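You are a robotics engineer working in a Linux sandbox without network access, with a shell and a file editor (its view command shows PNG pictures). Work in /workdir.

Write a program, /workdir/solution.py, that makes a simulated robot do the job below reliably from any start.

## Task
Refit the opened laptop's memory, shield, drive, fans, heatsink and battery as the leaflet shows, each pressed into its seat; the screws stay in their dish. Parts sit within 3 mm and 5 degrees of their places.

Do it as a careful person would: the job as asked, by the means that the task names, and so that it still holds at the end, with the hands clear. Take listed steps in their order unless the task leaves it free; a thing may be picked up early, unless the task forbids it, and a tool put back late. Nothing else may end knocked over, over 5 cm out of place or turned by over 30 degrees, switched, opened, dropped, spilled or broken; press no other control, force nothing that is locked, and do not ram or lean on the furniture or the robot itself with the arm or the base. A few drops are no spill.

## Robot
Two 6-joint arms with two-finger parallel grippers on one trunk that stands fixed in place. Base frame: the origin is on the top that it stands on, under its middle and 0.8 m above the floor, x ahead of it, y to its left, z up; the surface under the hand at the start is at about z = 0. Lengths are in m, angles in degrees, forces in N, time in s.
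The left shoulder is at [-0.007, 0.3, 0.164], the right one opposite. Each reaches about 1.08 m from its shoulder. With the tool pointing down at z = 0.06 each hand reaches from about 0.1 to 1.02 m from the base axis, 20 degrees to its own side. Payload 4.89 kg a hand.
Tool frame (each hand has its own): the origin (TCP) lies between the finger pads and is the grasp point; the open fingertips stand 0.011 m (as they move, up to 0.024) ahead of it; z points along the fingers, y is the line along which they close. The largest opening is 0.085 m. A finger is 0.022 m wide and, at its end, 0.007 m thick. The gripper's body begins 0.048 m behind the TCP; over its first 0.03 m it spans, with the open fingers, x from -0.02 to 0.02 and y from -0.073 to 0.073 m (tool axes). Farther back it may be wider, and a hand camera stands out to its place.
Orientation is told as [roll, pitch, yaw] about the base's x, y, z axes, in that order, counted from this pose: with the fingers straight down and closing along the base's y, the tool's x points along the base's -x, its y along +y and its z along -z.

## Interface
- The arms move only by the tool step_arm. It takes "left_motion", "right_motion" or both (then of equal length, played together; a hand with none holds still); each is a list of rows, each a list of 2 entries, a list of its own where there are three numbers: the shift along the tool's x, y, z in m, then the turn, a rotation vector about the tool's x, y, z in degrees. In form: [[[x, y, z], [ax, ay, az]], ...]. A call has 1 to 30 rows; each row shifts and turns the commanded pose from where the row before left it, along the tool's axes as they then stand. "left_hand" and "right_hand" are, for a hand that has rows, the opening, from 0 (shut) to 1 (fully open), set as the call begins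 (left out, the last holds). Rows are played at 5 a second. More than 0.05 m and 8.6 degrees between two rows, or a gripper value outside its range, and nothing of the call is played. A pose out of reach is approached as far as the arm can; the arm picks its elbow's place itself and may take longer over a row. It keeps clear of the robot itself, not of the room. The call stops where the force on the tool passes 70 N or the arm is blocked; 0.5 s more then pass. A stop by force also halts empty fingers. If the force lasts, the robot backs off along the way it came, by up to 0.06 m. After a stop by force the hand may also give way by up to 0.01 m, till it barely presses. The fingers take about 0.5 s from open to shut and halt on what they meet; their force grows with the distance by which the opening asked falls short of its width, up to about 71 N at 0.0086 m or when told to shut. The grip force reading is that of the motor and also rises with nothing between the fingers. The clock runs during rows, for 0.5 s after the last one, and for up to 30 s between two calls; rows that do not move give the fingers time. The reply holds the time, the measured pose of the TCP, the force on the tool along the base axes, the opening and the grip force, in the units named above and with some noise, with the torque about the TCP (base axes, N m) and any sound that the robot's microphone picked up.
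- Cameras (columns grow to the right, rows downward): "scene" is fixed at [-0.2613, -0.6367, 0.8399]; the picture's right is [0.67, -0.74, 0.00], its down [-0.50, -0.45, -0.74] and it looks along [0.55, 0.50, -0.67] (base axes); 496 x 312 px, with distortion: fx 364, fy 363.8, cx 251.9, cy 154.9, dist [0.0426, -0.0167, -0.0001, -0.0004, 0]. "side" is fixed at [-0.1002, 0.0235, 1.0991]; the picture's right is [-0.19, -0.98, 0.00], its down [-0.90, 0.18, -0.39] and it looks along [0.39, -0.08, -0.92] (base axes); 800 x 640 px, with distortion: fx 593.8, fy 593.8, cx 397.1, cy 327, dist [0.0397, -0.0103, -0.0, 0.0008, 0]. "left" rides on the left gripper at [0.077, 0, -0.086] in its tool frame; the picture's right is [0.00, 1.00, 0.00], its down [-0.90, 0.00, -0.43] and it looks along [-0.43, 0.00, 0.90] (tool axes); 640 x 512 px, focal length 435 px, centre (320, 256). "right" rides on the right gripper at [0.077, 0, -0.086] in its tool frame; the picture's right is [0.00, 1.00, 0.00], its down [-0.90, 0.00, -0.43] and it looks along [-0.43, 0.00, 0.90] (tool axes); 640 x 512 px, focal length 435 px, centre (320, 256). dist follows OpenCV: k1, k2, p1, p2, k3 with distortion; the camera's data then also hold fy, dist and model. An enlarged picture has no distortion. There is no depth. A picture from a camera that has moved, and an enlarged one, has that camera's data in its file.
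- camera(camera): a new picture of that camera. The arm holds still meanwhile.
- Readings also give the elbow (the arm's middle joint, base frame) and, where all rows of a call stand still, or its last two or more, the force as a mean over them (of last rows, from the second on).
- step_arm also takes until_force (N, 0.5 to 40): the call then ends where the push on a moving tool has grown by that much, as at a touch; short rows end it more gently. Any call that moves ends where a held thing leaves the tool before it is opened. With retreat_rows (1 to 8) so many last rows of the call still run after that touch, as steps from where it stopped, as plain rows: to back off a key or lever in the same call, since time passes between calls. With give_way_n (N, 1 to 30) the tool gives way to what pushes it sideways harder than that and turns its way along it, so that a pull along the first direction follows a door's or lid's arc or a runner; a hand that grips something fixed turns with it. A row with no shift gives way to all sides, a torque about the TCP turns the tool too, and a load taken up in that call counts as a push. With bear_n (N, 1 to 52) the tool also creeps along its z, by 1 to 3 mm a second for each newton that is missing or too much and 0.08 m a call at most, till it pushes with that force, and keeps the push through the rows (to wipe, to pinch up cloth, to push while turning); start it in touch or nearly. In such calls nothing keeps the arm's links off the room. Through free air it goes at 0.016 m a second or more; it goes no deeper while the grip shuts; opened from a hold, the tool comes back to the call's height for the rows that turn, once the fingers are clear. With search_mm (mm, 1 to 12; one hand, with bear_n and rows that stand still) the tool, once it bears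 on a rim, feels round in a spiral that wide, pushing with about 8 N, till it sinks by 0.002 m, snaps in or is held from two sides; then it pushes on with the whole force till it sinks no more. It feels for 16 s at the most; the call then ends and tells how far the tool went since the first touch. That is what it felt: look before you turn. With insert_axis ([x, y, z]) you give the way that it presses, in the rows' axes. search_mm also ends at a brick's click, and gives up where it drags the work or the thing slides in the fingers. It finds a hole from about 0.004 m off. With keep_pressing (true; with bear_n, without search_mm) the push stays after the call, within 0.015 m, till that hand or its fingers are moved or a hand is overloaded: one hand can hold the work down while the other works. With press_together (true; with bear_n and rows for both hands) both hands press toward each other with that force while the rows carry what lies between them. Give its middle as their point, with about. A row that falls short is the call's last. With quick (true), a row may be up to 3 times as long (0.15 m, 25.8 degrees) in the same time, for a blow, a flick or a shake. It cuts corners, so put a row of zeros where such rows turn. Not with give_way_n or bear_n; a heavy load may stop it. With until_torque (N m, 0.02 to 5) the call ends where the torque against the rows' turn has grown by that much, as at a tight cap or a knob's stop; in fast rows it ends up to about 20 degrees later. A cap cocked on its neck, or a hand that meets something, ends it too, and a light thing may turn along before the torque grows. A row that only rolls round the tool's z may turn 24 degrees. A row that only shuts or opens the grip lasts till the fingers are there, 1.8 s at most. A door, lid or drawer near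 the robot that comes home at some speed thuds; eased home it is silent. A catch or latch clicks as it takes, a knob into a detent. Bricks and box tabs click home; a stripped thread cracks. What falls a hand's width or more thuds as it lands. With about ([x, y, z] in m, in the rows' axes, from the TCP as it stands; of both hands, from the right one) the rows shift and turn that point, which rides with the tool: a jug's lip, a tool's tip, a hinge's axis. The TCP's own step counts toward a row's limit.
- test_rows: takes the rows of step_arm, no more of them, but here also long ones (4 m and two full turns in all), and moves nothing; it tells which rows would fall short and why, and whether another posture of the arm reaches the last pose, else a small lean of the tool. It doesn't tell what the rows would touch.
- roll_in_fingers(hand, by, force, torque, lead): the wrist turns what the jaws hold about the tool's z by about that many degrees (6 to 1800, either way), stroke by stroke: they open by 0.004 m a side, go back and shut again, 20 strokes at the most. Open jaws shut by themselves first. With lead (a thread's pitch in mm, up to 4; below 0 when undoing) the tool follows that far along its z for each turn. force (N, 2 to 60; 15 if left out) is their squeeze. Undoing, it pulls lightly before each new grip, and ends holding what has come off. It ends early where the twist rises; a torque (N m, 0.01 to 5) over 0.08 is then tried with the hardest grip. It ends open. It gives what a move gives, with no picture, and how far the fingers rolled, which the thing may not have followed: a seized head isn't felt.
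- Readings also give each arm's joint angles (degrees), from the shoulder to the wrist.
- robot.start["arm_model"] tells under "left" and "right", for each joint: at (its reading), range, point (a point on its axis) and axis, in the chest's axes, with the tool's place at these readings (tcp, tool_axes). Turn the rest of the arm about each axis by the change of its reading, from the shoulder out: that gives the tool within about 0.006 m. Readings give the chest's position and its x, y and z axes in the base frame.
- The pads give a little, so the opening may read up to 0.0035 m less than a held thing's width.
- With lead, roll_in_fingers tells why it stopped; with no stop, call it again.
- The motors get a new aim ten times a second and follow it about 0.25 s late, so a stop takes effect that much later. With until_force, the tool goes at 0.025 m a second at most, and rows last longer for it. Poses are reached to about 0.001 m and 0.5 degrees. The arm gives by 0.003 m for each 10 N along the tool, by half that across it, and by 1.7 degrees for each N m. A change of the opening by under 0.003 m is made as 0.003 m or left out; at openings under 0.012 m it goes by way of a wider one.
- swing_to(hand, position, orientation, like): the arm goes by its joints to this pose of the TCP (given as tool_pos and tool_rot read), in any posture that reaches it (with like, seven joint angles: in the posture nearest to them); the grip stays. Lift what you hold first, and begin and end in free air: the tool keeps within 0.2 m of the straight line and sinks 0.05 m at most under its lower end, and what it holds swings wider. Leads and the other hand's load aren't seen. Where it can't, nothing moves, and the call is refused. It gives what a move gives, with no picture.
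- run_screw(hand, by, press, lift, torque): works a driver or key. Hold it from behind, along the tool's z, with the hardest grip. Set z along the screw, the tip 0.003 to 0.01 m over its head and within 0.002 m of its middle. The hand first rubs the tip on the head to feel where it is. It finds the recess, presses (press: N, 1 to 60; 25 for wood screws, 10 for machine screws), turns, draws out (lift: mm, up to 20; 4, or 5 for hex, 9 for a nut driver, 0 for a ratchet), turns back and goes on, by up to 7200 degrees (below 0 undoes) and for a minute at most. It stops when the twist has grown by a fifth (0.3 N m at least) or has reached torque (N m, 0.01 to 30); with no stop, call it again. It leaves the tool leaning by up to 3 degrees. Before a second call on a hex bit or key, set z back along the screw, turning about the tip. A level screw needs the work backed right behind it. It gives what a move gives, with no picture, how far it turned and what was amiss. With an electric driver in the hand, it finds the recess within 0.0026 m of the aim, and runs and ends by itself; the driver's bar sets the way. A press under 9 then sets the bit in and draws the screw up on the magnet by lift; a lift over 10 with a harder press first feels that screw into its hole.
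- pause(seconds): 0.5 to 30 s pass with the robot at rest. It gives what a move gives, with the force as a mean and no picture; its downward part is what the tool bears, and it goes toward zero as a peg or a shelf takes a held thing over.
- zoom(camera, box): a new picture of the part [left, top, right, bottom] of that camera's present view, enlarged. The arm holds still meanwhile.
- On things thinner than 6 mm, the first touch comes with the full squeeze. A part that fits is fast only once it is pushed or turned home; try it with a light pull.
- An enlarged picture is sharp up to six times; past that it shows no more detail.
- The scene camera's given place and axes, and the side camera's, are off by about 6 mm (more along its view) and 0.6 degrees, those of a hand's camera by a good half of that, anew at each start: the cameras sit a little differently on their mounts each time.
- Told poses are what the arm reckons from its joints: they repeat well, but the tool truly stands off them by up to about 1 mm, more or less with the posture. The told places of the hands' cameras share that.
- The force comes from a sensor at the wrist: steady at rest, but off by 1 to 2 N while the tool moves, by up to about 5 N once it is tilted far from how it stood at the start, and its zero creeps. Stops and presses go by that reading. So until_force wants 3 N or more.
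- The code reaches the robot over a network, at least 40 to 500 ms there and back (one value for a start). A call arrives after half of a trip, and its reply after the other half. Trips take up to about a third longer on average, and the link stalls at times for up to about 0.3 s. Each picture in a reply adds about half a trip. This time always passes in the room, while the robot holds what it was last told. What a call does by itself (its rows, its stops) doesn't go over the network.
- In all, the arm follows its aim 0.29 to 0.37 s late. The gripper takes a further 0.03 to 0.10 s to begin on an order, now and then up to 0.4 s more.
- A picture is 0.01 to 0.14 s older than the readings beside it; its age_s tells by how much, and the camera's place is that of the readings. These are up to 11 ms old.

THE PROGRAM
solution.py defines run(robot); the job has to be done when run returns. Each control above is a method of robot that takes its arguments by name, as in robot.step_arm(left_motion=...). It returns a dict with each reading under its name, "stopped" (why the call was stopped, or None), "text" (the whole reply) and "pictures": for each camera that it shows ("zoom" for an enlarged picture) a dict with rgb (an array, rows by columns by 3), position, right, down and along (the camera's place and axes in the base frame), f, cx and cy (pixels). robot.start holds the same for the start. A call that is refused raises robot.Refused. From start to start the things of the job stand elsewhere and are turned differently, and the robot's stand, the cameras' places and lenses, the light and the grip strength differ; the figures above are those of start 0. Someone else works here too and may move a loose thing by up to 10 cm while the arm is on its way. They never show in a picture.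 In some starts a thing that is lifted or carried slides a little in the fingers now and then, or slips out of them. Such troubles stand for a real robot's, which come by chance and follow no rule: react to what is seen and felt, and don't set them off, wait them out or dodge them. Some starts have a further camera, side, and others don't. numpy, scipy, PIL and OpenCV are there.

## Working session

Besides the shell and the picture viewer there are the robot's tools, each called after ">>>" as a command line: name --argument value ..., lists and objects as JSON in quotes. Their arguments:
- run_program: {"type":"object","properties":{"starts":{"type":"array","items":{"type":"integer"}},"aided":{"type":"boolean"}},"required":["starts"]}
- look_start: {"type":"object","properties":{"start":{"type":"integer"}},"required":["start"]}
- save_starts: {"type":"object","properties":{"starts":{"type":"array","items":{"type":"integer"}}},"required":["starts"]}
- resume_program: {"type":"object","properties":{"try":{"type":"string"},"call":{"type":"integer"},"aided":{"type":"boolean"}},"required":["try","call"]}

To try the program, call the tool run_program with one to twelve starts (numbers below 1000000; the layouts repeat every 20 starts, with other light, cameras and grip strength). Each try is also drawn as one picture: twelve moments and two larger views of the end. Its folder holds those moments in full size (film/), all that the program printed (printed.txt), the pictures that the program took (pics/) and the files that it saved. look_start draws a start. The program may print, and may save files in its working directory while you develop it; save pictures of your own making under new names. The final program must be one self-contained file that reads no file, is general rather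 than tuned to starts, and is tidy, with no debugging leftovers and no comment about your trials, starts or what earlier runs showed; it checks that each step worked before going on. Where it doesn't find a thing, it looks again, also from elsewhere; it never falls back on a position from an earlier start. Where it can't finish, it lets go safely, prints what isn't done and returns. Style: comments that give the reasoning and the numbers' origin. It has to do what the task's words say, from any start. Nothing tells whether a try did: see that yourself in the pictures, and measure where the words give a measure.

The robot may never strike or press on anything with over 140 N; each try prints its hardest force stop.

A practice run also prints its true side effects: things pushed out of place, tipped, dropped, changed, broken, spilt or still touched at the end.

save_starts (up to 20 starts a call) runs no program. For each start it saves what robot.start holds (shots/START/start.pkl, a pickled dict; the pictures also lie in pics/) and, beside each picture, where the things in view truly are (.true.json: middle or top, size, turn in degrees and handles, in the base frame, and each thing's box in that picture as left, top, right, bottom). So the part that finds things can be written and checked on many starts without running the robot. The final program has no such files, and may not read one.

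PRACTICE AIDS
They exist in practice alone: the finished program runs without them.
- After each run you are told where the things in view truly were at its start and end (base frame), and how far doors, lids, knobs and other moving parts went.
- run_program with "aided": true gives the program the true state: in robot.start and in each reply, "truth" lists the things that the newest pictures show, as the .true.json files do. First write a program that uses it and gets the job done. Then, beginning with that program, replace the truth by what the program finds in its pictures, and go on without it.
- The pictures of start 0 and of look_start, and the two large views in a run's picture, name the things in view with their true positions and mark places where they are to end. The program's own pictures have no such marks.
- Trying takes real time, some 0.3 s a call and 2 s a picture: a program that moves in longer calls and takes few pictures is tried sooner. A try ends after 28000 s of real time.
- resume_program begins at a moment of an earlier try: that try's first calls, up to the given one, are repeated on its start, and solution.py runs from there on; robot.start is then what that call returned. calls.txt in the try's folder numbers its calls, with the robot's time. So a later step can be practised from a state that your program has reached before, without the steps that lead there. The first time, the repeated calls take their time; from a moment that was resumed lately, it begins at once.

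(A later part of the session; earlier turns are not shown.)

>>> run_program --starts '[0,1,2,3,4,5,7,9,12,14]' --aided true

```text
start 0: the program ran to its end; ended at 2199 s after 944 calls; force stops 0; side effects: none; picture: runs/103_start0/film.png
truly, at the start (base frame, m): memory module middle [0.235, 0.12, 0.016], turned -90.0 degrees; memory shield middle [0.17, 0.12, 0.013], turned -90.0 degrees; teal ssd middle [0.203, 0.025, 0.016], turned 0.0 degrees; brown cooling fan middle [0.191, 0.317, 0.018], turned -90.0 degrees; black cooling fan middle [0.195, 0.227, 0.018], turned -90.0 degrees; heatsink middle [0.342, 0.181, 0.016], turned -90.0 degrees; laptop battery middle [0.474, -0.43, 0.005], turned -90.0 degrees; bit magnetiser middle [0.435, -0.021, 0.01], turned -90.0 degrees; laptop leaflet middle [0.584, -0.058, 0.133], turned -90.0 degrees; laptop parts rest middle [0.265, 0.175, 0.008], turned -90.0 degrees; red screwdriver middle [0.33, -0.062, 0.007], turned 98.0 degrees; drive tester middle [0.59, -0.66, 0.012], turned -90.0 degrees; test button middle [0.584, -0.693, 0.026], slid to -0.0 (shut 0.0, open 0.002); red antenna lead middle [0.362, -0.503, 0.045], turned to 150.0 degrees (shut 0.0, open 150.0); drive tester plug middle [0.728, -0.8, 0.15], turned -90.0 degrees; right fan wheel middle [0.203, 0.22, 0.018], turned to -0.0 degrees (shut 0.0, open 360.0)
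truly, at the end (base frame, m): memory module middle [0.235, 0.12, 0.016], turned -90.0 degrees; memory shield middle [0.17, 0.12, 0.013], turned -90.0 degrees; teal ssd middle [0.203, 0.025, 0.016], turned 0.0 degrees; brown cooling fan middle [0.266, -0.179, 0.011], turned -90.0 degrees; black cooling fan middle [0.266, -0.404, 0.011], turned -92.0 degrees; heatsink middle [0.255, -0.297, 0.011], turned -91.0 degrees; laptop battery middle [0.474, -0.43, 0.005], turned -90.0 degrees; opened laptop middle [0.291, -0.297, 0.012], turned -91.0 degrees; blue precision screwdriver middle [0.152, -0.287, 0.011], turned 1.0 degrees; keyboard connector latch middle [0.307, -0.311, 0.012], turned to -0.0 degrees (shut 0.0, open 90.0); backlight connector latch middle [0.307, -0.337, 0.012], turned to -0.0 degrees (shut 0.0, open 90.0); sensor connector latch middle [0.307, -0.347, 0.012], turned to -0.0 degrees (shut 0.0, open 90.0); laptop lid middle [0.292, -0.297, 0.003], turned to -0.0 degrees (shut 0.0, open 135.0); touchpad connector latch middle [0.307, -0.274, 0.012], turned to -0.0 degrees (shut 0.0, open 90.0); backlight ribbon cable middle [0.318, -0.337, 0.01], turned to -0.0 degrees (shut 0.0, open 50.0); usb board connector latch middle [0.306, -0.377, 0.012], turned to -0.0 degrees (shut 0.0, open 90.0)
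truly, parts that move: test button slides from 0 (shut) to 2 (open) mm: -0 at the start, -0 to -0 on the way, -0 at the end; red antenna lead turns from 0 (shut) to 150 (open) degrees: 150 at the start, 150 to 150 on the way, 150 at the end; right fan wheel turns from 0 (shut) to 360 (open) degrees: -0 at the start, -0 to 0.6 on the way, 0 at the end; left fan wheel turns from 0 (shut) to 360 (open) degrees: 0 at the start, -0.1 to 0.2 on the way, 0.1 at the end; usb board ribbon cable turns from 0 (shut) to 50 (open) degrees: -0 at the start, -0 to -0 on the way, -0 at the end; white antenna lead turns from 0 (shut) to 150 (open) degrees: 0 at the start, 0 to 0 on the way, 0 at the end; keyboard connector latch turns from 0 (shut) to 90 (open) degrees: -0 at the start, -0 to -0 on the way, -0 at the end; keyboard ribbon cable turns from 0 (shut) to 50 (open) degrees: -0 at the start, -0 to -0 on the way, 0 at the end
real 2916 s; 0 troubles; sspsppssppssspspspspsppsspspsps 2 seated

start 1: the program ran to its end; ended at 1279 s after 610 calls; force stops 0; side effects: none; picture: runs/103_start1/film.png
truly, at the start (base frame, m): memory module middle [0.235, 0.12, 0.016], turned -90.0 degrees; memory shield middle [0.17, 0.12, 0.013], turned -90.0 degrees; teal ssd middle [0.203, 0.025, 0.016], turned 0.0 degrees; brown cooling fan middle [0.191, 0.317, 0.018], turned -90.0 degrees; black cooling fan middle [0.195, 0.227, 0.018], turned -90.0 degrees; heatsink middle [0.342, 0.181, 0.016], turned -90.0 degrees; laptop battery middle [0.474, -0.43, 0.005], turned -90.0 degrees; laptop leaflet middle [0.581, -0.005, 0.133], turned -91.0 degrees; bit magnetiser middle [0.435, -0.021, 0.01], turned -90.0 degrees; red screwdriver middle [0.33, -0.062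, 0.007], turned 98.0 degrees; laptop parts rest middle [0.265, 0.175, 0.008], turned -90.0 degrees; touchpad ribbon cable middle [0.338, -0.276, 0.009], turned to -0.0 degrees (shut 0.0, open 50.0); touchpad connector latch middle [0.314, -0.276, 0.012], turned to -0.0 degrees (shut 0.0, open 90.0); keyboard ribbon cable middle [0.338, -0.314, 0.009], turned to -0.0 degrees (shut 0.0, open 50.0); keyboard connector latch middle [0.314, -0.314, 0.012], turned to -0.0 degrees (shut 0.0, open 90.0); audio board ribbon cable middle [0.325, -0.217, 0.01], turned to -0.0 degrees (shut 0.0, open 50.0)
truly, at the end (base frame, m): memory module middle [0.235, 0.12, 0.016], turned -90.0 degrees; memory shield middle [0.17, 0.12, 0.013], turned -90.0 degrees; teal ssd middle [0.203, 0.025, 0.016], turned 0.0 degrees; brown cooling fan middle [0.267, -0.179, 0.011], turned -92.0 degrees; black cooling fan middle [0.265, -0.405, 0.011], turned -91.0 degrees; heatsink middle [0.255, -0.297, 0.012], turned -91.0 degrees; laptop battery middle [0.474, -0.43, 0.005], turned -90.0 degrees; opened laptop middle [0.291, -0.297, 0.012], turned -91.0 degrees; blue precision screwdriver middle [0.152, -0.287, 0.011], turned 1.0 degrees; keyboard connector latch middle [0.307, -0.311, 0.012], turned to -0.0 degrees (shut 0.0, open 90.0); backlight connector latch middle [0.307, -0.337, 0.012], turned to -0.0 degrees (shut 0.0, open 90.0); laptop lid middle [0.292, -0.297, 0.003], turned to -0.0 degrees (shut 0.0, open 135.0); sensor connector latch middle [0.307, -0.348, 0.012], turned to -0.0 degrees (shut 0.0, open 90.0); touchpad connector latch middle [0.308, -0.274, 0.012], turned to -0.0 degrees (shut 0.0, open 90.0); backlight ribbon cable middle [0.319, -0.337, 0.01], turned to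 -0.0 degrees (shut 0.0, open 50.0); usb board connector latch middle [0.306, -0.377, 0.012], turned to -0.0 degrees (shut 0.0, open 90.0)
truly, parts that move: touchpad ribbon cable turns from 0 (shut) to 50 (open) degrees: -0 at the start, -0 to -0 on the way, 0 at the end; touchpad connector latch turns from 0 (shut) to 90 (open) degrees: -0 at the start, -0 to -0 on the way, -0 at the end; keyboard ribbon cable turns from 0 (shut) to 50 (open) degrees: -0 at the start, -0 to -0 on the way, -0 at the end; keyboard connector latch turns from 0 (shut) to 90 (open) degrees: -0 at the start, -0 to -0 on the way, -0 at the end; audio board ribbon cable turns from 0 (shut) to 50 (open) degrees: -0 at the start, -0 to -0 on the way, -0 at the end; right fan wheel turns from 0 (shut) to 360 (open) degrees: -0 at the start, -0 to 0.5 on the way, 0.1 at the end; backlight connector latch turns from 0 (shut) to 90 (open) degrees: -0 at the start, -0 to -0 on the way, -0 at the end; sensor connector latch turns from 0 (shut) to 90 (open) degrees: -0 at the start, -0 to -0 on the way, -0 at the end
real 1638 s; 0 troubles; sspspsppspspsspspsppssspsps 2 seated

start 2: the program ran to its end; ended at 1280 s after 685 calls; force stops 0; side effects: none; picture: runs/103_start2/film.png
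truly, at the start (base frame, m): memory module middle [0.228, 0.734, 0.016], turned -91.0 degrees; memory shield middle [0.163, 0.734, 0.013], turned -91.0 degrees; teal ssd middle [0.196, 0.639, 0.016], turned -1.0 degrees; brown cooling fan middle [0.186, 0.931, 0.018], turned -91.0 degrees; black cooling fan middle [0.189, 0.841, 0.018], turned -91.0 degrees; heatsink middle [0.336, 0.793, 0.016], turned -91.0 degrees; laptop battery middle [0.474, 0.17, 0.005], turned -90.0 degrees; red antenna lead middle [0.363, 0.097, 0.045], turned to 150.0 degrees (shut 0.0, open 150.0); laptop parts rest middle [0.259, 0.788, 0.008], turned -91.0 degrees; left fan wheel middle [0.198, 0.934, 0.018], turned to 0.0 degrees (shut 0.0, open 360.0); right fan wheel middle [0.197, 0.834, 0.018], turned to -0.0 degrees (shut 0.0, open 360.0); nylon spudger middle [0.38, -0.035, 0.003], turned 87.0 degrees; tweezers leg middle [0.313, 0.057, 0.004], turned to -0.0 degrees (shut 0.0, open 3.0); steel tweezers middle [0.323, 0.063, 0.005], turned -90.0 degrees; blue memory module middle [0.385, -0.13, 0.001], turned -95.0 degrees; black ssd middle [0.33, -0.13, 0.001], turned -82.0 degrees
truly, at the end (base frame, m): memory module middle [0.258, 0.735, 0.006], turned -103.0 degrees; memory shield middle [0.162, 0.737, 0.013], turned -89.0 degrees; teal ssd middle [0.195, 0.645, 0.016], turned -3.0 degrees; brown cooling fan middle [0.267, 0.416, 0.011], turned -93.0 degrees; black cooling fan middle [0.264, 0.191, 0.011], turned -94.0 degrees; heatsink middle [0.25, 0.299, 0.015], turned -93.0 degrees; laptop battery middle [0.474, 0.17, 0.005], turned -90.0 degrees; opened laptop middle [0.291, 0.297, 0.012], turned -92.0 degrees; blue precision screwdriver middle [0.152, 0.313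, 0.011], turned 1.0 degrees; keyboard connector latch middle [0.307, 0.283, 0.012], turned to -0.0 degrees (shut 0.0, open 90.0); backlight connector latch middle [0.307, 0.258, 0.012], turned to -0.0 degrees (shut 0.0, open 90.0); laptop lid middle [0.292, 0.297, 0.003], turned to -0.0 degrees (shut 0.0, open 135.0); sensor connector latch middle [0.306, 0.247, 0.012], turned to -0.0 degrees (shut 0.0, open 90.0); touchpad connector latch middle [0.308, 0.321, 0.012], turned to -0.0 degrees (shut 0.0, open 90.0); backlight ribbon cable middle [0.318, 0.257, 0.01], turned to 0.0 degrees (shut 0.0, open 50.0); usb board connector latch middle [0.305, 0.218, 0.012], turned to -0.0 degrees (shut 0.0, open 90.0)
truly, parts that move: red antenna lead turns from 0 (shut) to 150 (open) degrees: 150 at the start, 150 to 150 on the way, 150 at the end; left fan wheel turns from 0 (shut) to 360 (open) degrees: 0 at the start, -0.3 to 0 on the way, -0.2 at the end; right fan wheel turns from 0 (shut) to 360 (open) degrees: -0 at the start, -0.4 to 11.9 on the way, 11 at the end; tweezers leg turns from 0 (shut) to 3 (open) degrees: -0 at the start, -0 to -0 on the way, -0 at the end; usb board connector latch turns from 0 (shut) to 90 (open) degrees: -0 at the start, -0 to -0 on the way, -0 at the end; spray pump head slides from 0 (shut) to 6 (open) mm: -0 at the start, -0 to -0 on the way, -0 at the end; syringe plunger slides from 0 (shut) to 30 (open) mm: 0 at the start, 0 to 0 on the way, 0 at the end; usb board ribbon cable turns from 0 (shut) to 50 (open) degrees: -0 at the start, -0 to -0 on the way, -0 at the end
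real 1583 s; 17 troubles; ssps 2 seated

start 3: the program ran to its end; ended at 1357 s after 547 calls; force stops 0; side effects: none; picture: runs/103_start3/film.png
truly, at the start (base frame, m): memory module middle [0.228, 0.127, 0.016], turned -91.0 degrees; memory shield middle [0.163, 0.129, 0.013], turned -91.0 degrees; teal ssd middle [0.194, 0.033, 0.016], turned -1.0 degrees; brown cooling fan middle [0.189, 0.325, 0.018], turned -91.0 degrees; black cooling fan middle [0.19, 0.235, 0.018], turned -91.0 degrees; heatsink middle [0.337, 0.186, 0.016], turned -91.0 degrees; laptop battery middle [0.474, -0.43, 0.005], turned -90.0 degrees; bit magnetiser middle [0.435, -0.021, 0.01], turned -90.0 degrees; touchpad ribbon cable middle [0.338, -0.276, 0.009], turned to -0.0 degrees (shut 0.0, open 50.0); laptop parts rest middle [0.259, 0.182, 0.008], turned -91.0 degrees; touchpad connector latch middle [0.314, -0.276, 0.012], turned to -0.0 degrees (shut 0.0, open 90.0); keyboard ribbon cable middle [0.338, -0.314, 0.009], turned to -0.0 degrees (shut 0.0, open 50.0); audio board ribbon cable middle [0.325, -0.217, 0.01], turned to -0.0 degrees (shut 0.0, open 50.0); keyboard connector latch middle [0.314, -0.314, 0.012], turned to -0.0 degrees (shut 0.0, open 90.0); audio board connector latch middle [0.314, -0.218, 0.012], turned to -0.0 degrees (shut 0.0, open 90.0); red screwdriver middle [0.33, -0.062, 0.007], turned 98.0 degrees
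truly, at the end (base frame, m): memory module middle [0.228, 0.127, 0.016], turned -91.0 degrees; memory shield middle [0.163, 0.129, 0.013], turned -91.0 degrees; teal ssd middle [0.194, 0.033, 0.016], turned -1.0 degrees; brown cooling fan middle [0.265, -0.179, 0.011], turned -90.0 degrees; black cooling fan middle [0.265, -0.404, 0.011], turned -92.0 degrees; heatsink middle [0.254, -0.296, 0.012], turned -91.0 degrees; laptop battery middle [0.474, -0.43, 0.005], turned -90.0 degrees; opened laptop middle [0.29, -0.297, 0.012], turned -91.0 degrees; blue precision screwdriver middle [0.152, -0.287, 0.011], turned 1.0 degrees; keyboard connector latch middle [0.307, -0.31, 0.012], turned to -0.0 degrees (shut 0.0, open 90.0); backlight connector latch middle [0.307, -0.336, 0.012], turned to -0.0 degrees (shut 0.0, open 90.0); laptop lid middle [0.291, -0.297, 0.003], turned to -0.0 degrees (shut 0.0, open 135.0); touchpad connector latch middle [0.307, -0.273, 0.012], turned to -0.0 degrees (shut 0.0, open 90.0); sensor connector latch middle [0.307, -0.347, 0.012], turned to -0.0 degrees (shut 0.0, open 90.0); backlight ribbon cable middle [0.318, -0.336, 0.01], turned to -0.0 degrees (shut 0.0, open 50.0); usb board connector latch middle [0.306, -0.376, 0.012], turned to -0.0 degrees (shut 0.0, open 90.0)
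truly, parts that move: touchpad ribbon cable turns from 0 (shut) to 50 (open) degrees: -0 at the start, -0 to -0 on the way, 0 at the end; touchpad connector latch turns from 0 (shut) to 90 (open) degrees: -0 at the start, -0 to -0 on the way, -0 at the end; keyboard ribbon cable turns from 0 (shut) to 50 (open) degrees: -0 at the start, -0 to -0 on the way, 0 at the end; audio board ribbon cable turns from 0 (shut) to 50 (open) degrees: -0 at the start, -0 to -0 on the way, -0 at the end; keyboard connector latch turns from 0 (shut) to 90 (open) degrees: -0 at the start, -0 to -0 on the way, -0 at the end; audio board connector latch turns from 0 (shut) to 90 (open) degrees: -0 at the start, -0 to -0 on the way, -0 at the end; right fan wheel turns from 0 (shut) to 360 (open) degrees: -0 at the start, -1 to -0 on the way, -1 at the end; backlight ribbon cable turns from 0 (shut) to 50 (open) degrees: -0 at the start, -0 to -0 on the way, -0 at the end
real 1692 s; 1 troubles; sspsppsspss 2 seated

start 4: the program ran to its end; ended at 1143 s after 529 calls; force stops 0; side effects: none; picture: runs/103_start4/film.png
truly, at the start (base frame, m): memory module middle [0.235, 0.12, 0.016], turned -90.0 degrees; memory shield middle [0.17, 0.12, 0.013], turned -90.0 degrees; teal ssd middle [0.203, 0.025, 0.016], turned 0.0 degrees; brown cooling fan middle [0.191, 0.317, 0.018], turned -90.0 degrees; black cooling fan middle [0.195, 0.227, 0.018], turned -90.0 degrees; heatsink middle [0.342, 0.181, 0.016], turned -90.0 degrees; laptop battery middle [0.474, -0.43, 0.005], turned -90.0 degrees; keyboard ribbon cable middle [0.338, -0.314, 0.009], turned to -0.0 degrees (shut 0.0, open 50.0); sensor ribbon cable middle [0.327, -0.35, 0.01], turned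 to -0.0 degrees (shut 0.0, open 50.0); backlight ribbon cable middle [0.326, -0.339, 0.01], turned to -0.0 degrees (shut 0.0, open 50.0); usb board ribbon cable middle [0.331, -0.38, 0.009], turned to -0.0 degrees (shut 0.0, open 50.0); red antenna lead middle [0.362, -0.503, 0.045], turned to 150.0 degrees (shut 0.0, open 150.0); touchpad ribbon cable middle [0.338, -0.276, 0.009], turned to -0.0 degrees (shut 0.0, open 50.0); keyboard connector latch middle [0.314, -0.314, 0.012], turned to -0.0 degrees (shut 0.0, open 90.0); laptop lid middle [0.299, -0.3, 0.003], turned to -0.0 degrees (shut 0.0, open 135.0); opened laptop middle [0.298, -0.3, 0.012], turned -90.0 degrees
truly, at the end (base frame, m): memory module middle [0.235, 0.12, 0.016], turned -90.0 degrees; memory shield middle [0.17, 0.12, 0.013], turned -90.0 degrees; teal ssd middle [0.203, 0.025, 0.016], turned 0.0 degrees; brown cooling fan middle [0.269, -0.179, 0.011], turned -91.0 degrees; black cooling fan middle [0.271, -0.405, 0.011], turned -90.0 degrees; heatsink middle [0.259, -0.297, 0.012], turned -90.0 degrees; laptop battery middle [0.474, -0.43, 0.005], turned -90.0 degrees; opened laptop middle [0.295, -0.297, 0.012], turned -90.0 degrees; blue precision screwdriver middle [0.152, -0.287, 0.011], turned 1.0 degrees; keyboard connector latch middle [0.312, -0.311, 0.012], turned to -0.0 degrees (shut 0.0, open 90.0); backlight connector latch middle [0.312, -0.336, 0.012], turned to -0.0 degrees (shut 0.0, open 90.0); touchpad connector latch middle [0.312, -0.273, 0.012], turned to -0.0 degrees (shut 0.0, open 90.0); laptop lid middle [0.297, -0.297, 0.003], turned to -0.0 degrees (shut 0.0, open 135.0); sensor connector latch middle [0.312, -0.347, 0.012], turned to -0.0 degrees (shut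 0.0, open 90.0); backlight ribbon cable middle [0.324, -0.336, 0.01], turned to -0.0 degrees (shut 0.0, open 50.0); sensor ribbon cable middle [0.324, -0.347, 0.01], turned to -0.0 degrees (shut 0.0, open 50.0)
truly, parts that move: keyboard ribbon cable turns from 0 (shut) to 50 (open) degrees: -0 at the start, -0 to -0 on the way, 0 at the end; sensor ribbon cable turns from 0 (shut) to 50 (open) degrees: -0 at the start, -0 to -0 on the way, -0 at the end; backlight ribbon cable turns from 0 (shut) to 50 (open) degrees: -0 at the start, -0 to -0 on the way, -0 at the end; usb board ribbon cable turns from 0 (shut) to 50 (open) degrees: -0 at the start, -0 to -0 on the way, 0 at the end; red antenna lead turns from 0 (shut) to 150 (open) degrees: 150 at the start, 150 to 150 on the way, 150 at the end; touchpad ribbon cable turns from 0 (shut) to 50 (open) degrees: -0 at the start, -0 to -0 on the way, 0 at the end; keyboard connector latch turns from 0 (shut) to 90 (open) degrees: -0 at the start, -0 to -0 on the way, -0 at the end; laptop lid turns from 0 (shut) to 135 (open) degrees: -0 at the start, -0 to -0 on the way, -0 at the end
real 1471 s; 0 troubles; sspspsppsspspsppsssps 2 seated

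start 5: the program ran to its end; ended at 1525 s after 663 calls; force stops 0; side effects: none; picture: runs/103_start5/film.png
truly, at the start (base frame, m): memory module middle [0.235, 0.12, 0.016], turned -90.0 degrees; memory shield middle [0.17, 0.12, 0.013], turned -90.0 degrees; teal ssd middle [0.203, 0.025, 0.016], turned 0.0 degrees; brown cooling fan middle [0.191, 0.317, 0.018], turned -90.0 degrees; black cooling fan middle [0.195, 0.227, 0.018], turned -90.0 degrees; heatsink middle [0.342, 0.181, 0.016], turned -90.0 degrees; laptop battery middle [0.474, -0.43, 0.005], turned -90.0 degrees; bit magnetiser middle [0.435, -0.021, 0.01], turned -90.0 degrees; laptop leaflet middle [0.581, -0.044, 0.133], turned -89.0 degrees; red screwdriver middle [0.33, -0.062, 0.007], turned 98.0 degrees; drive tester middle [0.59, -0.66, 0.012], turned -90.0 degrees; red antenna lead middle [0.362, -0.503, 0.045], turned to 150.0 degrees (shut 0.0, open 150.0); test button middle [0.584, -0.693, 0.026], slid to -0.0 (shut 0.0, open 0.002); laptop parts rest middle [0.265, 0.175, 0.008], turned -90.0 degrees; white antenna lead middle [0.271, -0.104, 0.005], turned to 0.0 degrees (shut 0.0, open 150.0); nylon spudger middle [0.38, -0.635, 0.003], turned 87.0 degrees
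truly, at the end (base frame, m): memory module middle [0.235, 0.12, 0.016], turned -90.0 degrees; memory shield middle [0.17, 0.12, 0.013], turned -90.0 degrees; teal ssd middle [0.203, 0.025, 0.016], turned 0.0 degrees; brown cooling fan middle [0.27, -0.178, 0.011], turned -91.0 degrees; black cooling fan middle [0.268, -0.403, 0.011], turned -93.0 degrees; heatsink middle [0.258, -0.295, 0.011], turned -91.0 degrees; laptop battery middle [0.474, -0.43, 0.005], turned -90.0 degrees; opened laptop middle [0.294, -0.296, 0.012], turned -91.0 degrees; blue precision screwdriver middle [0.152, -0.287, 0.011], turned 1.0 degrees; keyboard connector latch middle [0.311, -0.31, 0.012], turned to -0.0 degrees (shut 0.0, open 90.0); backlight connector latch middle [0.311, -0.335, 0.012], turned to -0.0 degrees (shut 0.0, open 90.0); sensor connector latch middle [0.31, -0.346, 0.012], turned to -0.0 degrees (shut 0.0, open 90.0); laptop lid middle [0.296, -0.296, 0.003], turned to -0.0 degrees (shut 0.0, open 135.0); touchpad connector latch middle [0.311, -0.272, 0.012], turned to -0.0 degrees (shut 0.0, open 90.0); backlight ribbon cable middle [0.322, -0.336, 0.01], turned to -0.0 degrees (shut 0.0, open 50.0); usb board connector latch middle [0.309, -0.376, 0.012], turned to -0.0 degrees (shut 0.0, open 90.0)
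truly, parts that move: red antenna lead turns from 0 (shut) to 150 (open) degrees: 150 at the start, 150 to 150 on the way, 150 at the end; test button slides from 0 (shut) to 2 (open) mm: -0 at the start, -0 to -0 on the way, -0 at the end; white antenna lead turns from 0 (shut) to 150 (open) degrees: 0 at the start, 0 to 0 on the way, 0 at the end; right fan wheel turns from 0 (shut) to 360 (open) degrees: -0 at the start, -0.1 to 0.6 on the way, 0.1 at the end; tweezers leg turns from 0 (shut) to 3 (open) degrees: -0 at the start, -0 to -0 on the way, -0 at the end; left fan wheel turns from 0 (shut) to 360 (open) degrees: 0 at the start, -1.2 to 0 on the way, -1.2 at the end; audio board ribbon cable turns from 0 (shut) to 50 (open) degrees: -0 at the start, -0 to -0 on the way, -0 at the end; touchpad ribbon cable turns from 0 (shut) to 50 (open) degrees: -0 at the start, -0 to -0 on the way, -0 at the end
real 2015 s; 3 troubles; sspspsppspspssspspspspps 2 seated

start 7: the program ran to its end; ended at 1363 s after 619 calls; force stops 0; side effects: none; picture: runs/103_start7/film.png
truly, at the start (base frame, m): memory module middle [0.235, 0.12, 0.016], turned -90.0 degrees; memory shield middle [0.17, 0.12, 0.013], turned -90.0 degrees; teal ssd middle [0.203, 0.025, 0.016], turned 0.0 degrees; brown cooling fan middle [0.191, 0.317, 0.018], turned -90.0 degrees; black cooling fan middle [0.195, 0.227, 0.018], turned -90.0 degrees; heatsink middle [0.342, 0.181, 0.016], turned -90.0 degrees; laptop battery middle [0.474, -0.43, 0.005], turned -90.0 degrees; laptop leaflet middle [0.585, -0.047, 0.133], turned -89.0 degrees; bit magnetiser middle [0.435, -0.021, 0.01], turned -90.0 degrees; red screwdriver middle [0.33, -0.062, 0.007], turned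 98.0 degrees; drive tester middle [0.59, -0.66, 0.012], turned -90.0 degrees; laptop parts rest middle [0.265, 0.175, 0.008], turned -90.0 degrees; white antenna lead middle [0.271, -0.104, 0.005], turned to 0.0 degrees (shut 0.0, open 150.0); test button middle [0.584, -0.693, 0.026], slid to -0.0 (shut 0.0, open 0.002); drive tester plug middle [0.728, -0.8, 0.15], turned -90.0 degrees; right fan wheel middle [0.203, 0.22, 0.018], turned to -0.0 degrees (shut 0.0, open 360.0)
truly, at the end (base frame, m): memory module middle [0.235, 0.12, 0.016], turned -90.0 degrees; memory shield middle [0.17, 0.12, 0.013], turned -90.0 degrees; teal ssd middle [0.203, 0.025, 0.016], turned 0.0 degrees; brown cooling fan middle [0.269, -0.185, 0.011], turned -92.0 degrees; black cooling fan middle [0.27, -0.41, 0.011], turned -91.0 degrees; heatsink middle [0.259, -0.303, 0.012], turned -90.0 degrees; laptop battery middle [0.474, -0.43, 0.005], turned -90.0 degrees; opened laptop middle [0.295, -0.303, 0.012], turned -90.0 degrees; blue precision screwdriver middle [0.152, -0.287, 0.011], turned 1.0 degrees; keyboard connector latch middle [0.312, -0.317, 0.012], turned to -0.0 degrees (shut 0.0, open 90.0); backlight connector latch middle [0.312, -0.342, 0.012], turned to -0.0 degrees (shut 0.0, open 90.0); laptop lid middle [0.296, -0.303, 0.003], turned to -0.0 degrees (shut 0.0, open 135.0); touchpad connector latch middle [0.311, -0.279, 0.012], turned to -0.0 degrees (shut 0.0, open 90.0); sensor connector latch middle [0.312, -0.353, 0.012], turned to -0.0 degrees (shut 0.0, open 90.0); backlight ribbon cable middle [0.323, -0.342, 0.01], turned to -0.0 degrees (shut 0.0, open 50.0); usb board connector latch middle [0.311, -0.382, 0.012], turned to -0.0 degrees (shut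 0.0, open 90.0)
truly, parts that move: white antenna lead turns from 0 (shut) to 150 (open) degrees: 0 at the start, 0 to 0 on the way, 0 at the end; test button slides from 0 (shut) to 2 (open) mm: -0 at the start, -0 to -0 on the way, -0 at the end; right fan wheel turns from 0 (shut) to 360 (open) degrees: -0 at the start, -0.2 to 0.1 on the way, 0.1 at the end; left fan wheel turns from 0 (shut) to 360 (open) degrees: 0 at the start, -0.8 to 0 on the way, -0.3 at the end; audio board connector latch turns from 0 (shut) to 90 (open) degrees: -0 at the start, -0 to -0 on the way, -0 at the end; audio board ribbon cable turns from 0 (shut) to 50 (open) degrees: -0 at the start, -0 to -0 on the way, -0 at the end; keyboard connector latch turns from 0 (shut) to 90 (open) degrees: -0 at the start, -0 to -0 on the way, -0 at the end; keyboard ribbon cable turns from 0 (shut) to 50 (open) degrees: -0 at the start, -0 to -0 on the way, -0 at the end
real 1634 s; 2 troubles; sspspspspspspspspspssps 2 seated

start 9: the program ran to its end; ended at 949 s after 446 calls; force stops 0; side effects: none; picture: runs/103_start9/film.png
truly, at the start (base frame, m): memory module middle [0.235, 0.12, 0.016], turned -90.0 degrees; memory shield middle [0.17, 0.12, 0.013], turned -90.0 degrees; teal ssd middle [0.203, 0.025, 0.016], turned 0.0 degrees; brown cooling fan middle [0.191, 0.317, 0.018], turned -90.0 degrees; black cooling fan middle [0.195, 0.227, 0.018], turned -90.0 degrees; heatsink middle [0.342, 0.181, 0.016], turned -90.0 degrees; laptop battery middle [0.474, -0.43, 0.005], turned -90.0 degrees; bit magnetiser middle [0.435, -0.021, 0.01], turned -90.0 degrees; laptop leaflet middle [0.581, -0.048, 0.133], turned -92.0 degrees; red screwdriver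 middle [0.33, -0.062, 0.007], turned 98.0 degrees; touchpad ribbon cable middle [0.338, -0.276, 0.009], turned to -0.0 degrees (shut 0.0, open 50.0); touchpad connector latch middle [0.314, -0.276, 0.012], turned to -0.0 degrees (shut 0.0, open 90.0); audio board ribbon cable middle [0.325, -0.217, 0.01], turned to -0.0 degrees (shut 0.0, open 50.0); audio board connector latch middle [0.314, -0.218, 0.012], turned to -0.0 degrees (shut 0.0, open 90.0); keyboard ribbon cable middle [0.338, -0.314, 0.009], turned to -0.0 degrees (shut 0.0, open 50.0); keyboard connector latch middle [0.314, -0.314, 0.012], turned to -0.0 degrees (shut 0.0, open 90.0)
truly, at the end (base frame, m): memory module middle [0.235, 0.12, 0.016], turned -90.0 degrees; memory shield middle [0.17, 0.12, 0.013], turned -90.0 degrees; teal ssd middle [0.203, 0.025, 0.016], turned 0.0 degrees; brown cooling fan middle [0.273, -0.174, 0.011], turned -91.0 degrees; black cooling fan middle [0.273, -0.399, 0.011], turned -90.0 degrees; heatsink middle [0.262, -0.291, 0.012], turned -90.0 degrees; laptop battery middle [0.474, -0.43, 0.005], turned -90.0 degrees; opened laptop middle [0.298, -0.292, 0.012], turned -91.0 degrees; keyboard connector latch middle [0.315, -0.305, 0.012], turned to -0.0 degrees (shut 0.0, open 90.0); blue precision screwdriver middle [0.152, -0.287, 0.011], turned 1.0 degrees; backlight connector latch middle [0.315, -0.331, 0.012], turned to -0.0 degrees (shut 0.0, open 90.0); laptop lid middle [0.299, -0.292, 0.003], turned to -0.0 degrees (shut 0.0, open 135.0); sensor connector latch middle [0.314, -0.342, 0.012], turned to -0.0 degrees (shut 0.0, open 90.0); touchpad connector latch middle [0.315, -0.268, 0.012], turned to -0.0 degrees (shut 0.0, open 90.0); backlight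 ribbon cable middle [0.326, -0.331, 0.01], turned to -0.0 degrees (shut 0.0, open 50.0); usb board connector latch middle [0.313, -0.371, 0.012], turned to -0.0 degrees (shut 0.0, open 90.0)
truly, parts that move: touchpad ribbon cable turns from 0 (shut) to 50 (open) degrees: -0 at the start, -0 to -0 on the way, 0 at the end; touchpad connector latch turns from 0 (shut) to 90 (open) degrees: -0 at the start, -0 to -0 on the way, -0 at the end; audio board ribbon cable turns from 0 (shut) to 50 (open) degrees: -0 at the start, -0 to -0 on the way, -0 at the end; audio board connector latch turns from 0 (shut) to 90 (open) degrees: -0 at the start, -0 to -0 on the way, -0 at the end; keyboard ribbon cable turns from 0 (shut) to 50 (open) degrees: -0 at the start, -0 to -0 on the way, 0 at the end; keyboard connector latch turns from 0 (shut) to 90 (open) degrees: -0 at the start, -0 to -0 on the way, -0 at the end; backlight connector latch turns from 0 (shut) to 90 (open) degrees: -0 at the start, -0 to -0 on the way, -0 at the end; backlight ribbon cable turns from 0 (shut) to 50 (open) degrees: -0 at the start, -0 to -0 on the way, -0 at the end
real 1231 s; 1 troubles; sspsppsspssps 2 seated

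start 12: the program ran to its end; ended at 893 s after 411 calls; force stops 0; side effects: none; picture: runs/103_start12/film.png
truly, at the start (base frame, m): memory module middle [0.281, 0.48, 0.016], turned -89.0 degrees; memory shield middle [0.216, 0.479, 0.013], turned -89.0 degrees; teal ssd middle [0.251, 0.385, 0.016], turned 1.0 degrees; brown cooling fan middle [0.233, 0.677, 0.018], turned -89.0 degrees; black cooling fan middle [0.239, 0.586, 0.018], turned -89.0 degrees; heatsink middle [0.387, 0.543, 0.016], turned -89.0 degrees; laptop battery middle [0.524, -0.08, 0.005], turned -90.0 degrees; keyboard connector latch middle [0.365, 0.036, 0.012], turned to -0.0 degrees (shut 0.0, open 90.0); touchpad connector latch middle [0.364, 0.074, 0.012], turned to -0.0 degrees (shut 0.0, open 90.0); keyboard ribbon cable middle [0.388, 0.036, 0.009], turned to -0.0 degrees (shut 0.0, open 50.0); touchpad ribbon cable middle [0.388, 0.073, 0.009], turned to -0.0 degrees (shut 0.0, open 50.0); backlight ribbon cable middle [0.376, 0.011, 0.01], turned to -0.0 degrees (shut 0.0, open 50.0); sensor ribbon cable middle [0.377, 0.0, 0.01], turned to -0.0 degrees (shut 0.0, open 50.0); opened laptop middle [0.348, 0.05, 0.012], turned -90.0 degrees; usb board connector latch middle [0.364, -0.029, 0.012], turned to -0.0 degrees (shut 0.0, open 90.0); laptop lid middle [0.349, 0.05, 0.003], turned to -0.0 degrees (shut 0.0, open 135.0)
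truly, at the end (base frame, m): memory module middle [0.281, 0.48, 0.016], turned -89.0 degrees; memory shield middle [0.216, 0.479, 0.013], turned -89.0 degrees; teal ssd middle [0.251, 0.385, 0.016], turned 1.0 degrees; brown cooling fan middle [0.322, 0.179, 0.011], turned -92.0 degrees; black cooling fan middle [0.323, -0.046, 0.011], turned -91.0 degrees; heatsink middle [0.312, 0.062, 0.012], turned -90.0 degrees; laptop battery middle [0.524, -0.08, 0.005], turned -90.0 degrees; opened laptop middle [0.348, 0.061, 0.012], turned -91.0 degrees; keyboard connector latch middle [0.364, 0.048, 0.012], turned to -0.0 degrees (shut 0.0, open 90.0); blue precision screwdriver middle [0.202, 0.063, 0.011], turned 1.0 degrees; backlight connector latch middle [0.365, 0.022, 0.012], turned to -0.0 degrees (shut 0.0, open 90.0); touchpad connector latch middle [0.364, 0.085, 0.012], turned to -0.0 degrees (shut 0.0, open 90.0); laptop lid middle [0.349, 0.061, 0.003], turned to -0.0 degrees (shut 0.0, open 135.0); sensor connector latch middle [0.364, 0.011, 0.012], turned to -0.0 degrees (shut 0.0, open 90.0); backlight ribbon cable middle [0.376, 0.022, 0.01], turned to 0.0 degrees (shut 0.0, open 50.0); sensor ribbon cable middle [0.376, 0.011, 0.01], turned to -0.0 degrees (shut 0.0, open 50.0)
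truly, parts that move: keyboard connector latch turns from 0 (shut) to 90 (open) degrees: -0 at the start, -0 to -0 on the way, -0 at the end; touchpad connector latch turns from 0 (shut) to 90 (open) degrees: -0 at the start, -0 to -0 on the way, -0 at the end; keyboard ribbon cable turns from 0 (shut) to 50 (open) degrees: -0 at the start, -0 to -0 on the way, -0 at the end; touchpad ribbon cable turns from 0 (shut) to 50 (open) degrees: -0 at the start, -0 to -0 on the way, -0 at the end; backlight ribbon cable turns from 0 (shut) to 50 (open) degrees: -0 at the start, -0 to -0 on the way, 0 at the end; sensor ribbon cable turns from 0 (shut) to 50 (open) degrees: -0 at the start, -0 to -0 on the way, -0 at the end; usb board connector latch turns from 0 (shut) to 90 (open) degrees: -0 at the start, -0 to -0 on the way, -0 at the end; laptop lid turns from 0 (shut) to 135 (open) degrees: -0 at the start, -0 to -0 on the way, -0 at the end
real 1283 s; 1 troubles; sspspspspspsspsps 2 seated

start 14: the program ran to its end; ended at 1006 s after 480 calls; force stops 0; side effects: none; picture: runs/103_start14/film.png
truly, at the start (base frame, m): memory module middle [0.282, 0.471, 0.016], turned -89.0 degrees; memory shield middle [0.217, 0.47, 0.013], turned -89.0 degrees; teal ssd middle [0.252, 0.376, 0.016], turned 1.0 degrees; brown cooling fan middle [0.235, 0.668, 0.018], turned -89.0 degrees; black cooling fan middle [0.24, 0.577, 0.018], turned -89.0 degrees; heatsink middle [0.388, 0.534, 0.016], turned -89.0 degrees; laptop battery middle [0.524, -0.08, 0.005], turned -90.0 degrees; touchpad connector latch middle [0.364, 0.074, 0.012], turned to -0.0 degrees (shut 0.0, open 90.0); keyboard connector latch middle [0.364, 0.036, 0.012],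 turned to -0.0 degrees (shut 0.0, open 90.0); touchpad ribbon cable middle [0.388, 0.074, 0.009], turned to -0.0 degrees (shut 0.0, open 50.0); keyboard ribbon cable middle [0.388, 0.036, 0.009], turned to -0.0 degrees (shut 0.0, open 50.0); backlight connector latch middle [0.365, 0.011, 0.012], turned to -0.0 degrees (shut 0.0, open 90.0); backlight ribbon cable middle [0.376, 0.011, 0.01], turned to -0.0 degrees (shut 0.0, open 50.0); sensor connector latch middle [0.365, 0.0, 0.012], turned to -0.0 degrees (shut 0.0, open 90.0); opened laptop middle [0.348, 0.05, 0.012], turned -90.0 degrees; sensor ribbon cable middle [0.377, 0.0, 0.01], turned to -0.0 degrees (shut 0.0, open 50.0)
truly, at the end (base frame, m): memory module middle [0.282, 0.471, 0.016], turned -89.0 degrees; memory shield middle [0.217, 0.47, 0.013], turned -89.0 degrees; teal ssd middle [0.251, 0.371, 0.016], turned 2.0 degrees; brown cooling fan middle [0.322, 0.174, 0.011], turned -92.0 degrees; black cooling fan middle [0.319, -0.052, 0.011], turned -91.0 degrees; heatsink middle [0.31, 0.057, 0.013], turned -91.0 degrees; laptop battery middle [0.524, -0.08, 0.005], turned -90.0 degrees; opened laptop middle [0.346, 0.055, 0.012], turned -92.0 degrees; keyboard connector latch middle [0.362, 0.041, 0.012], turned to -0.0 degrees (shut 0.0, open 90.0); blue precision screwdriver middle [0.202, 0.063, 0.011], turned 1.0 degrees; backlight connector latch middle [0.362, 0.016, 0.012], turned to -0.0 degrees (shut 0.0, open 90.0); sensor connector latch middle [0.361, 0.005, 0.012], turned to -0.0 degrees (shut 0.0, open 90.0); laptop lid middle [0.347, 0.055, 0.003], turned to -0.0 degrees (shut 0.0, open 135.0); touchpad connector latch middle [0.363, 0.079, 0.012], turned to -0.0 degrees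 (shut 0.0, open 90.0); backlight ribbon cable middle [0.373, 0.015, 0.01], turned to -0.0 degrees (shut 0.0, open 50.0); usb board connector latch middle [0.36, -0.024, 0.012], turned to -0.0 degrees (shut 0.0, open 90.0)
truly, parts that move: touchpad connector latch turns from 0 (shut) to 90 (open) degrees: -0 at the start, -0 to -0 on the way, -0 at the end; keyboard connector latch turns from 0 (shut) to 90 (open) degrees: -0 at the start, -0 to -0 on the way, -0 at the end; touchpad ribbon cable turns from 0 (shut) to 50 (open) degrees: -0 at the start, -0 to -0 on the way, 0 at the end; keyboard ribbon cable turns from 0 (shut) to 50 (open) degrees: -0 at the start, -0 to -0 on the way, 0 at the end; backlight connector latch turns from 0 (shut) to 90 (open) degrees: -0 at the start, -0 to -0 on the way, -0 at the end; backlight ribbon cable turns from 0 (shut) to 50 (open) degrees: -0 at the start, -0 to -0 on the way, -0 at the end; sensor connector latch turns from 0 (shut) to 90 (open) degrees: -0 at the start, -0 to -0 on the way, -0 at the end; sensor ribbon cable turns from 0 (shut) to 50 (open) degrees: -0 at the start, -0 to -0 on the way, -0 at the end
real 1303 s; 5 troubles; ssppsspsps 2 seated
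```

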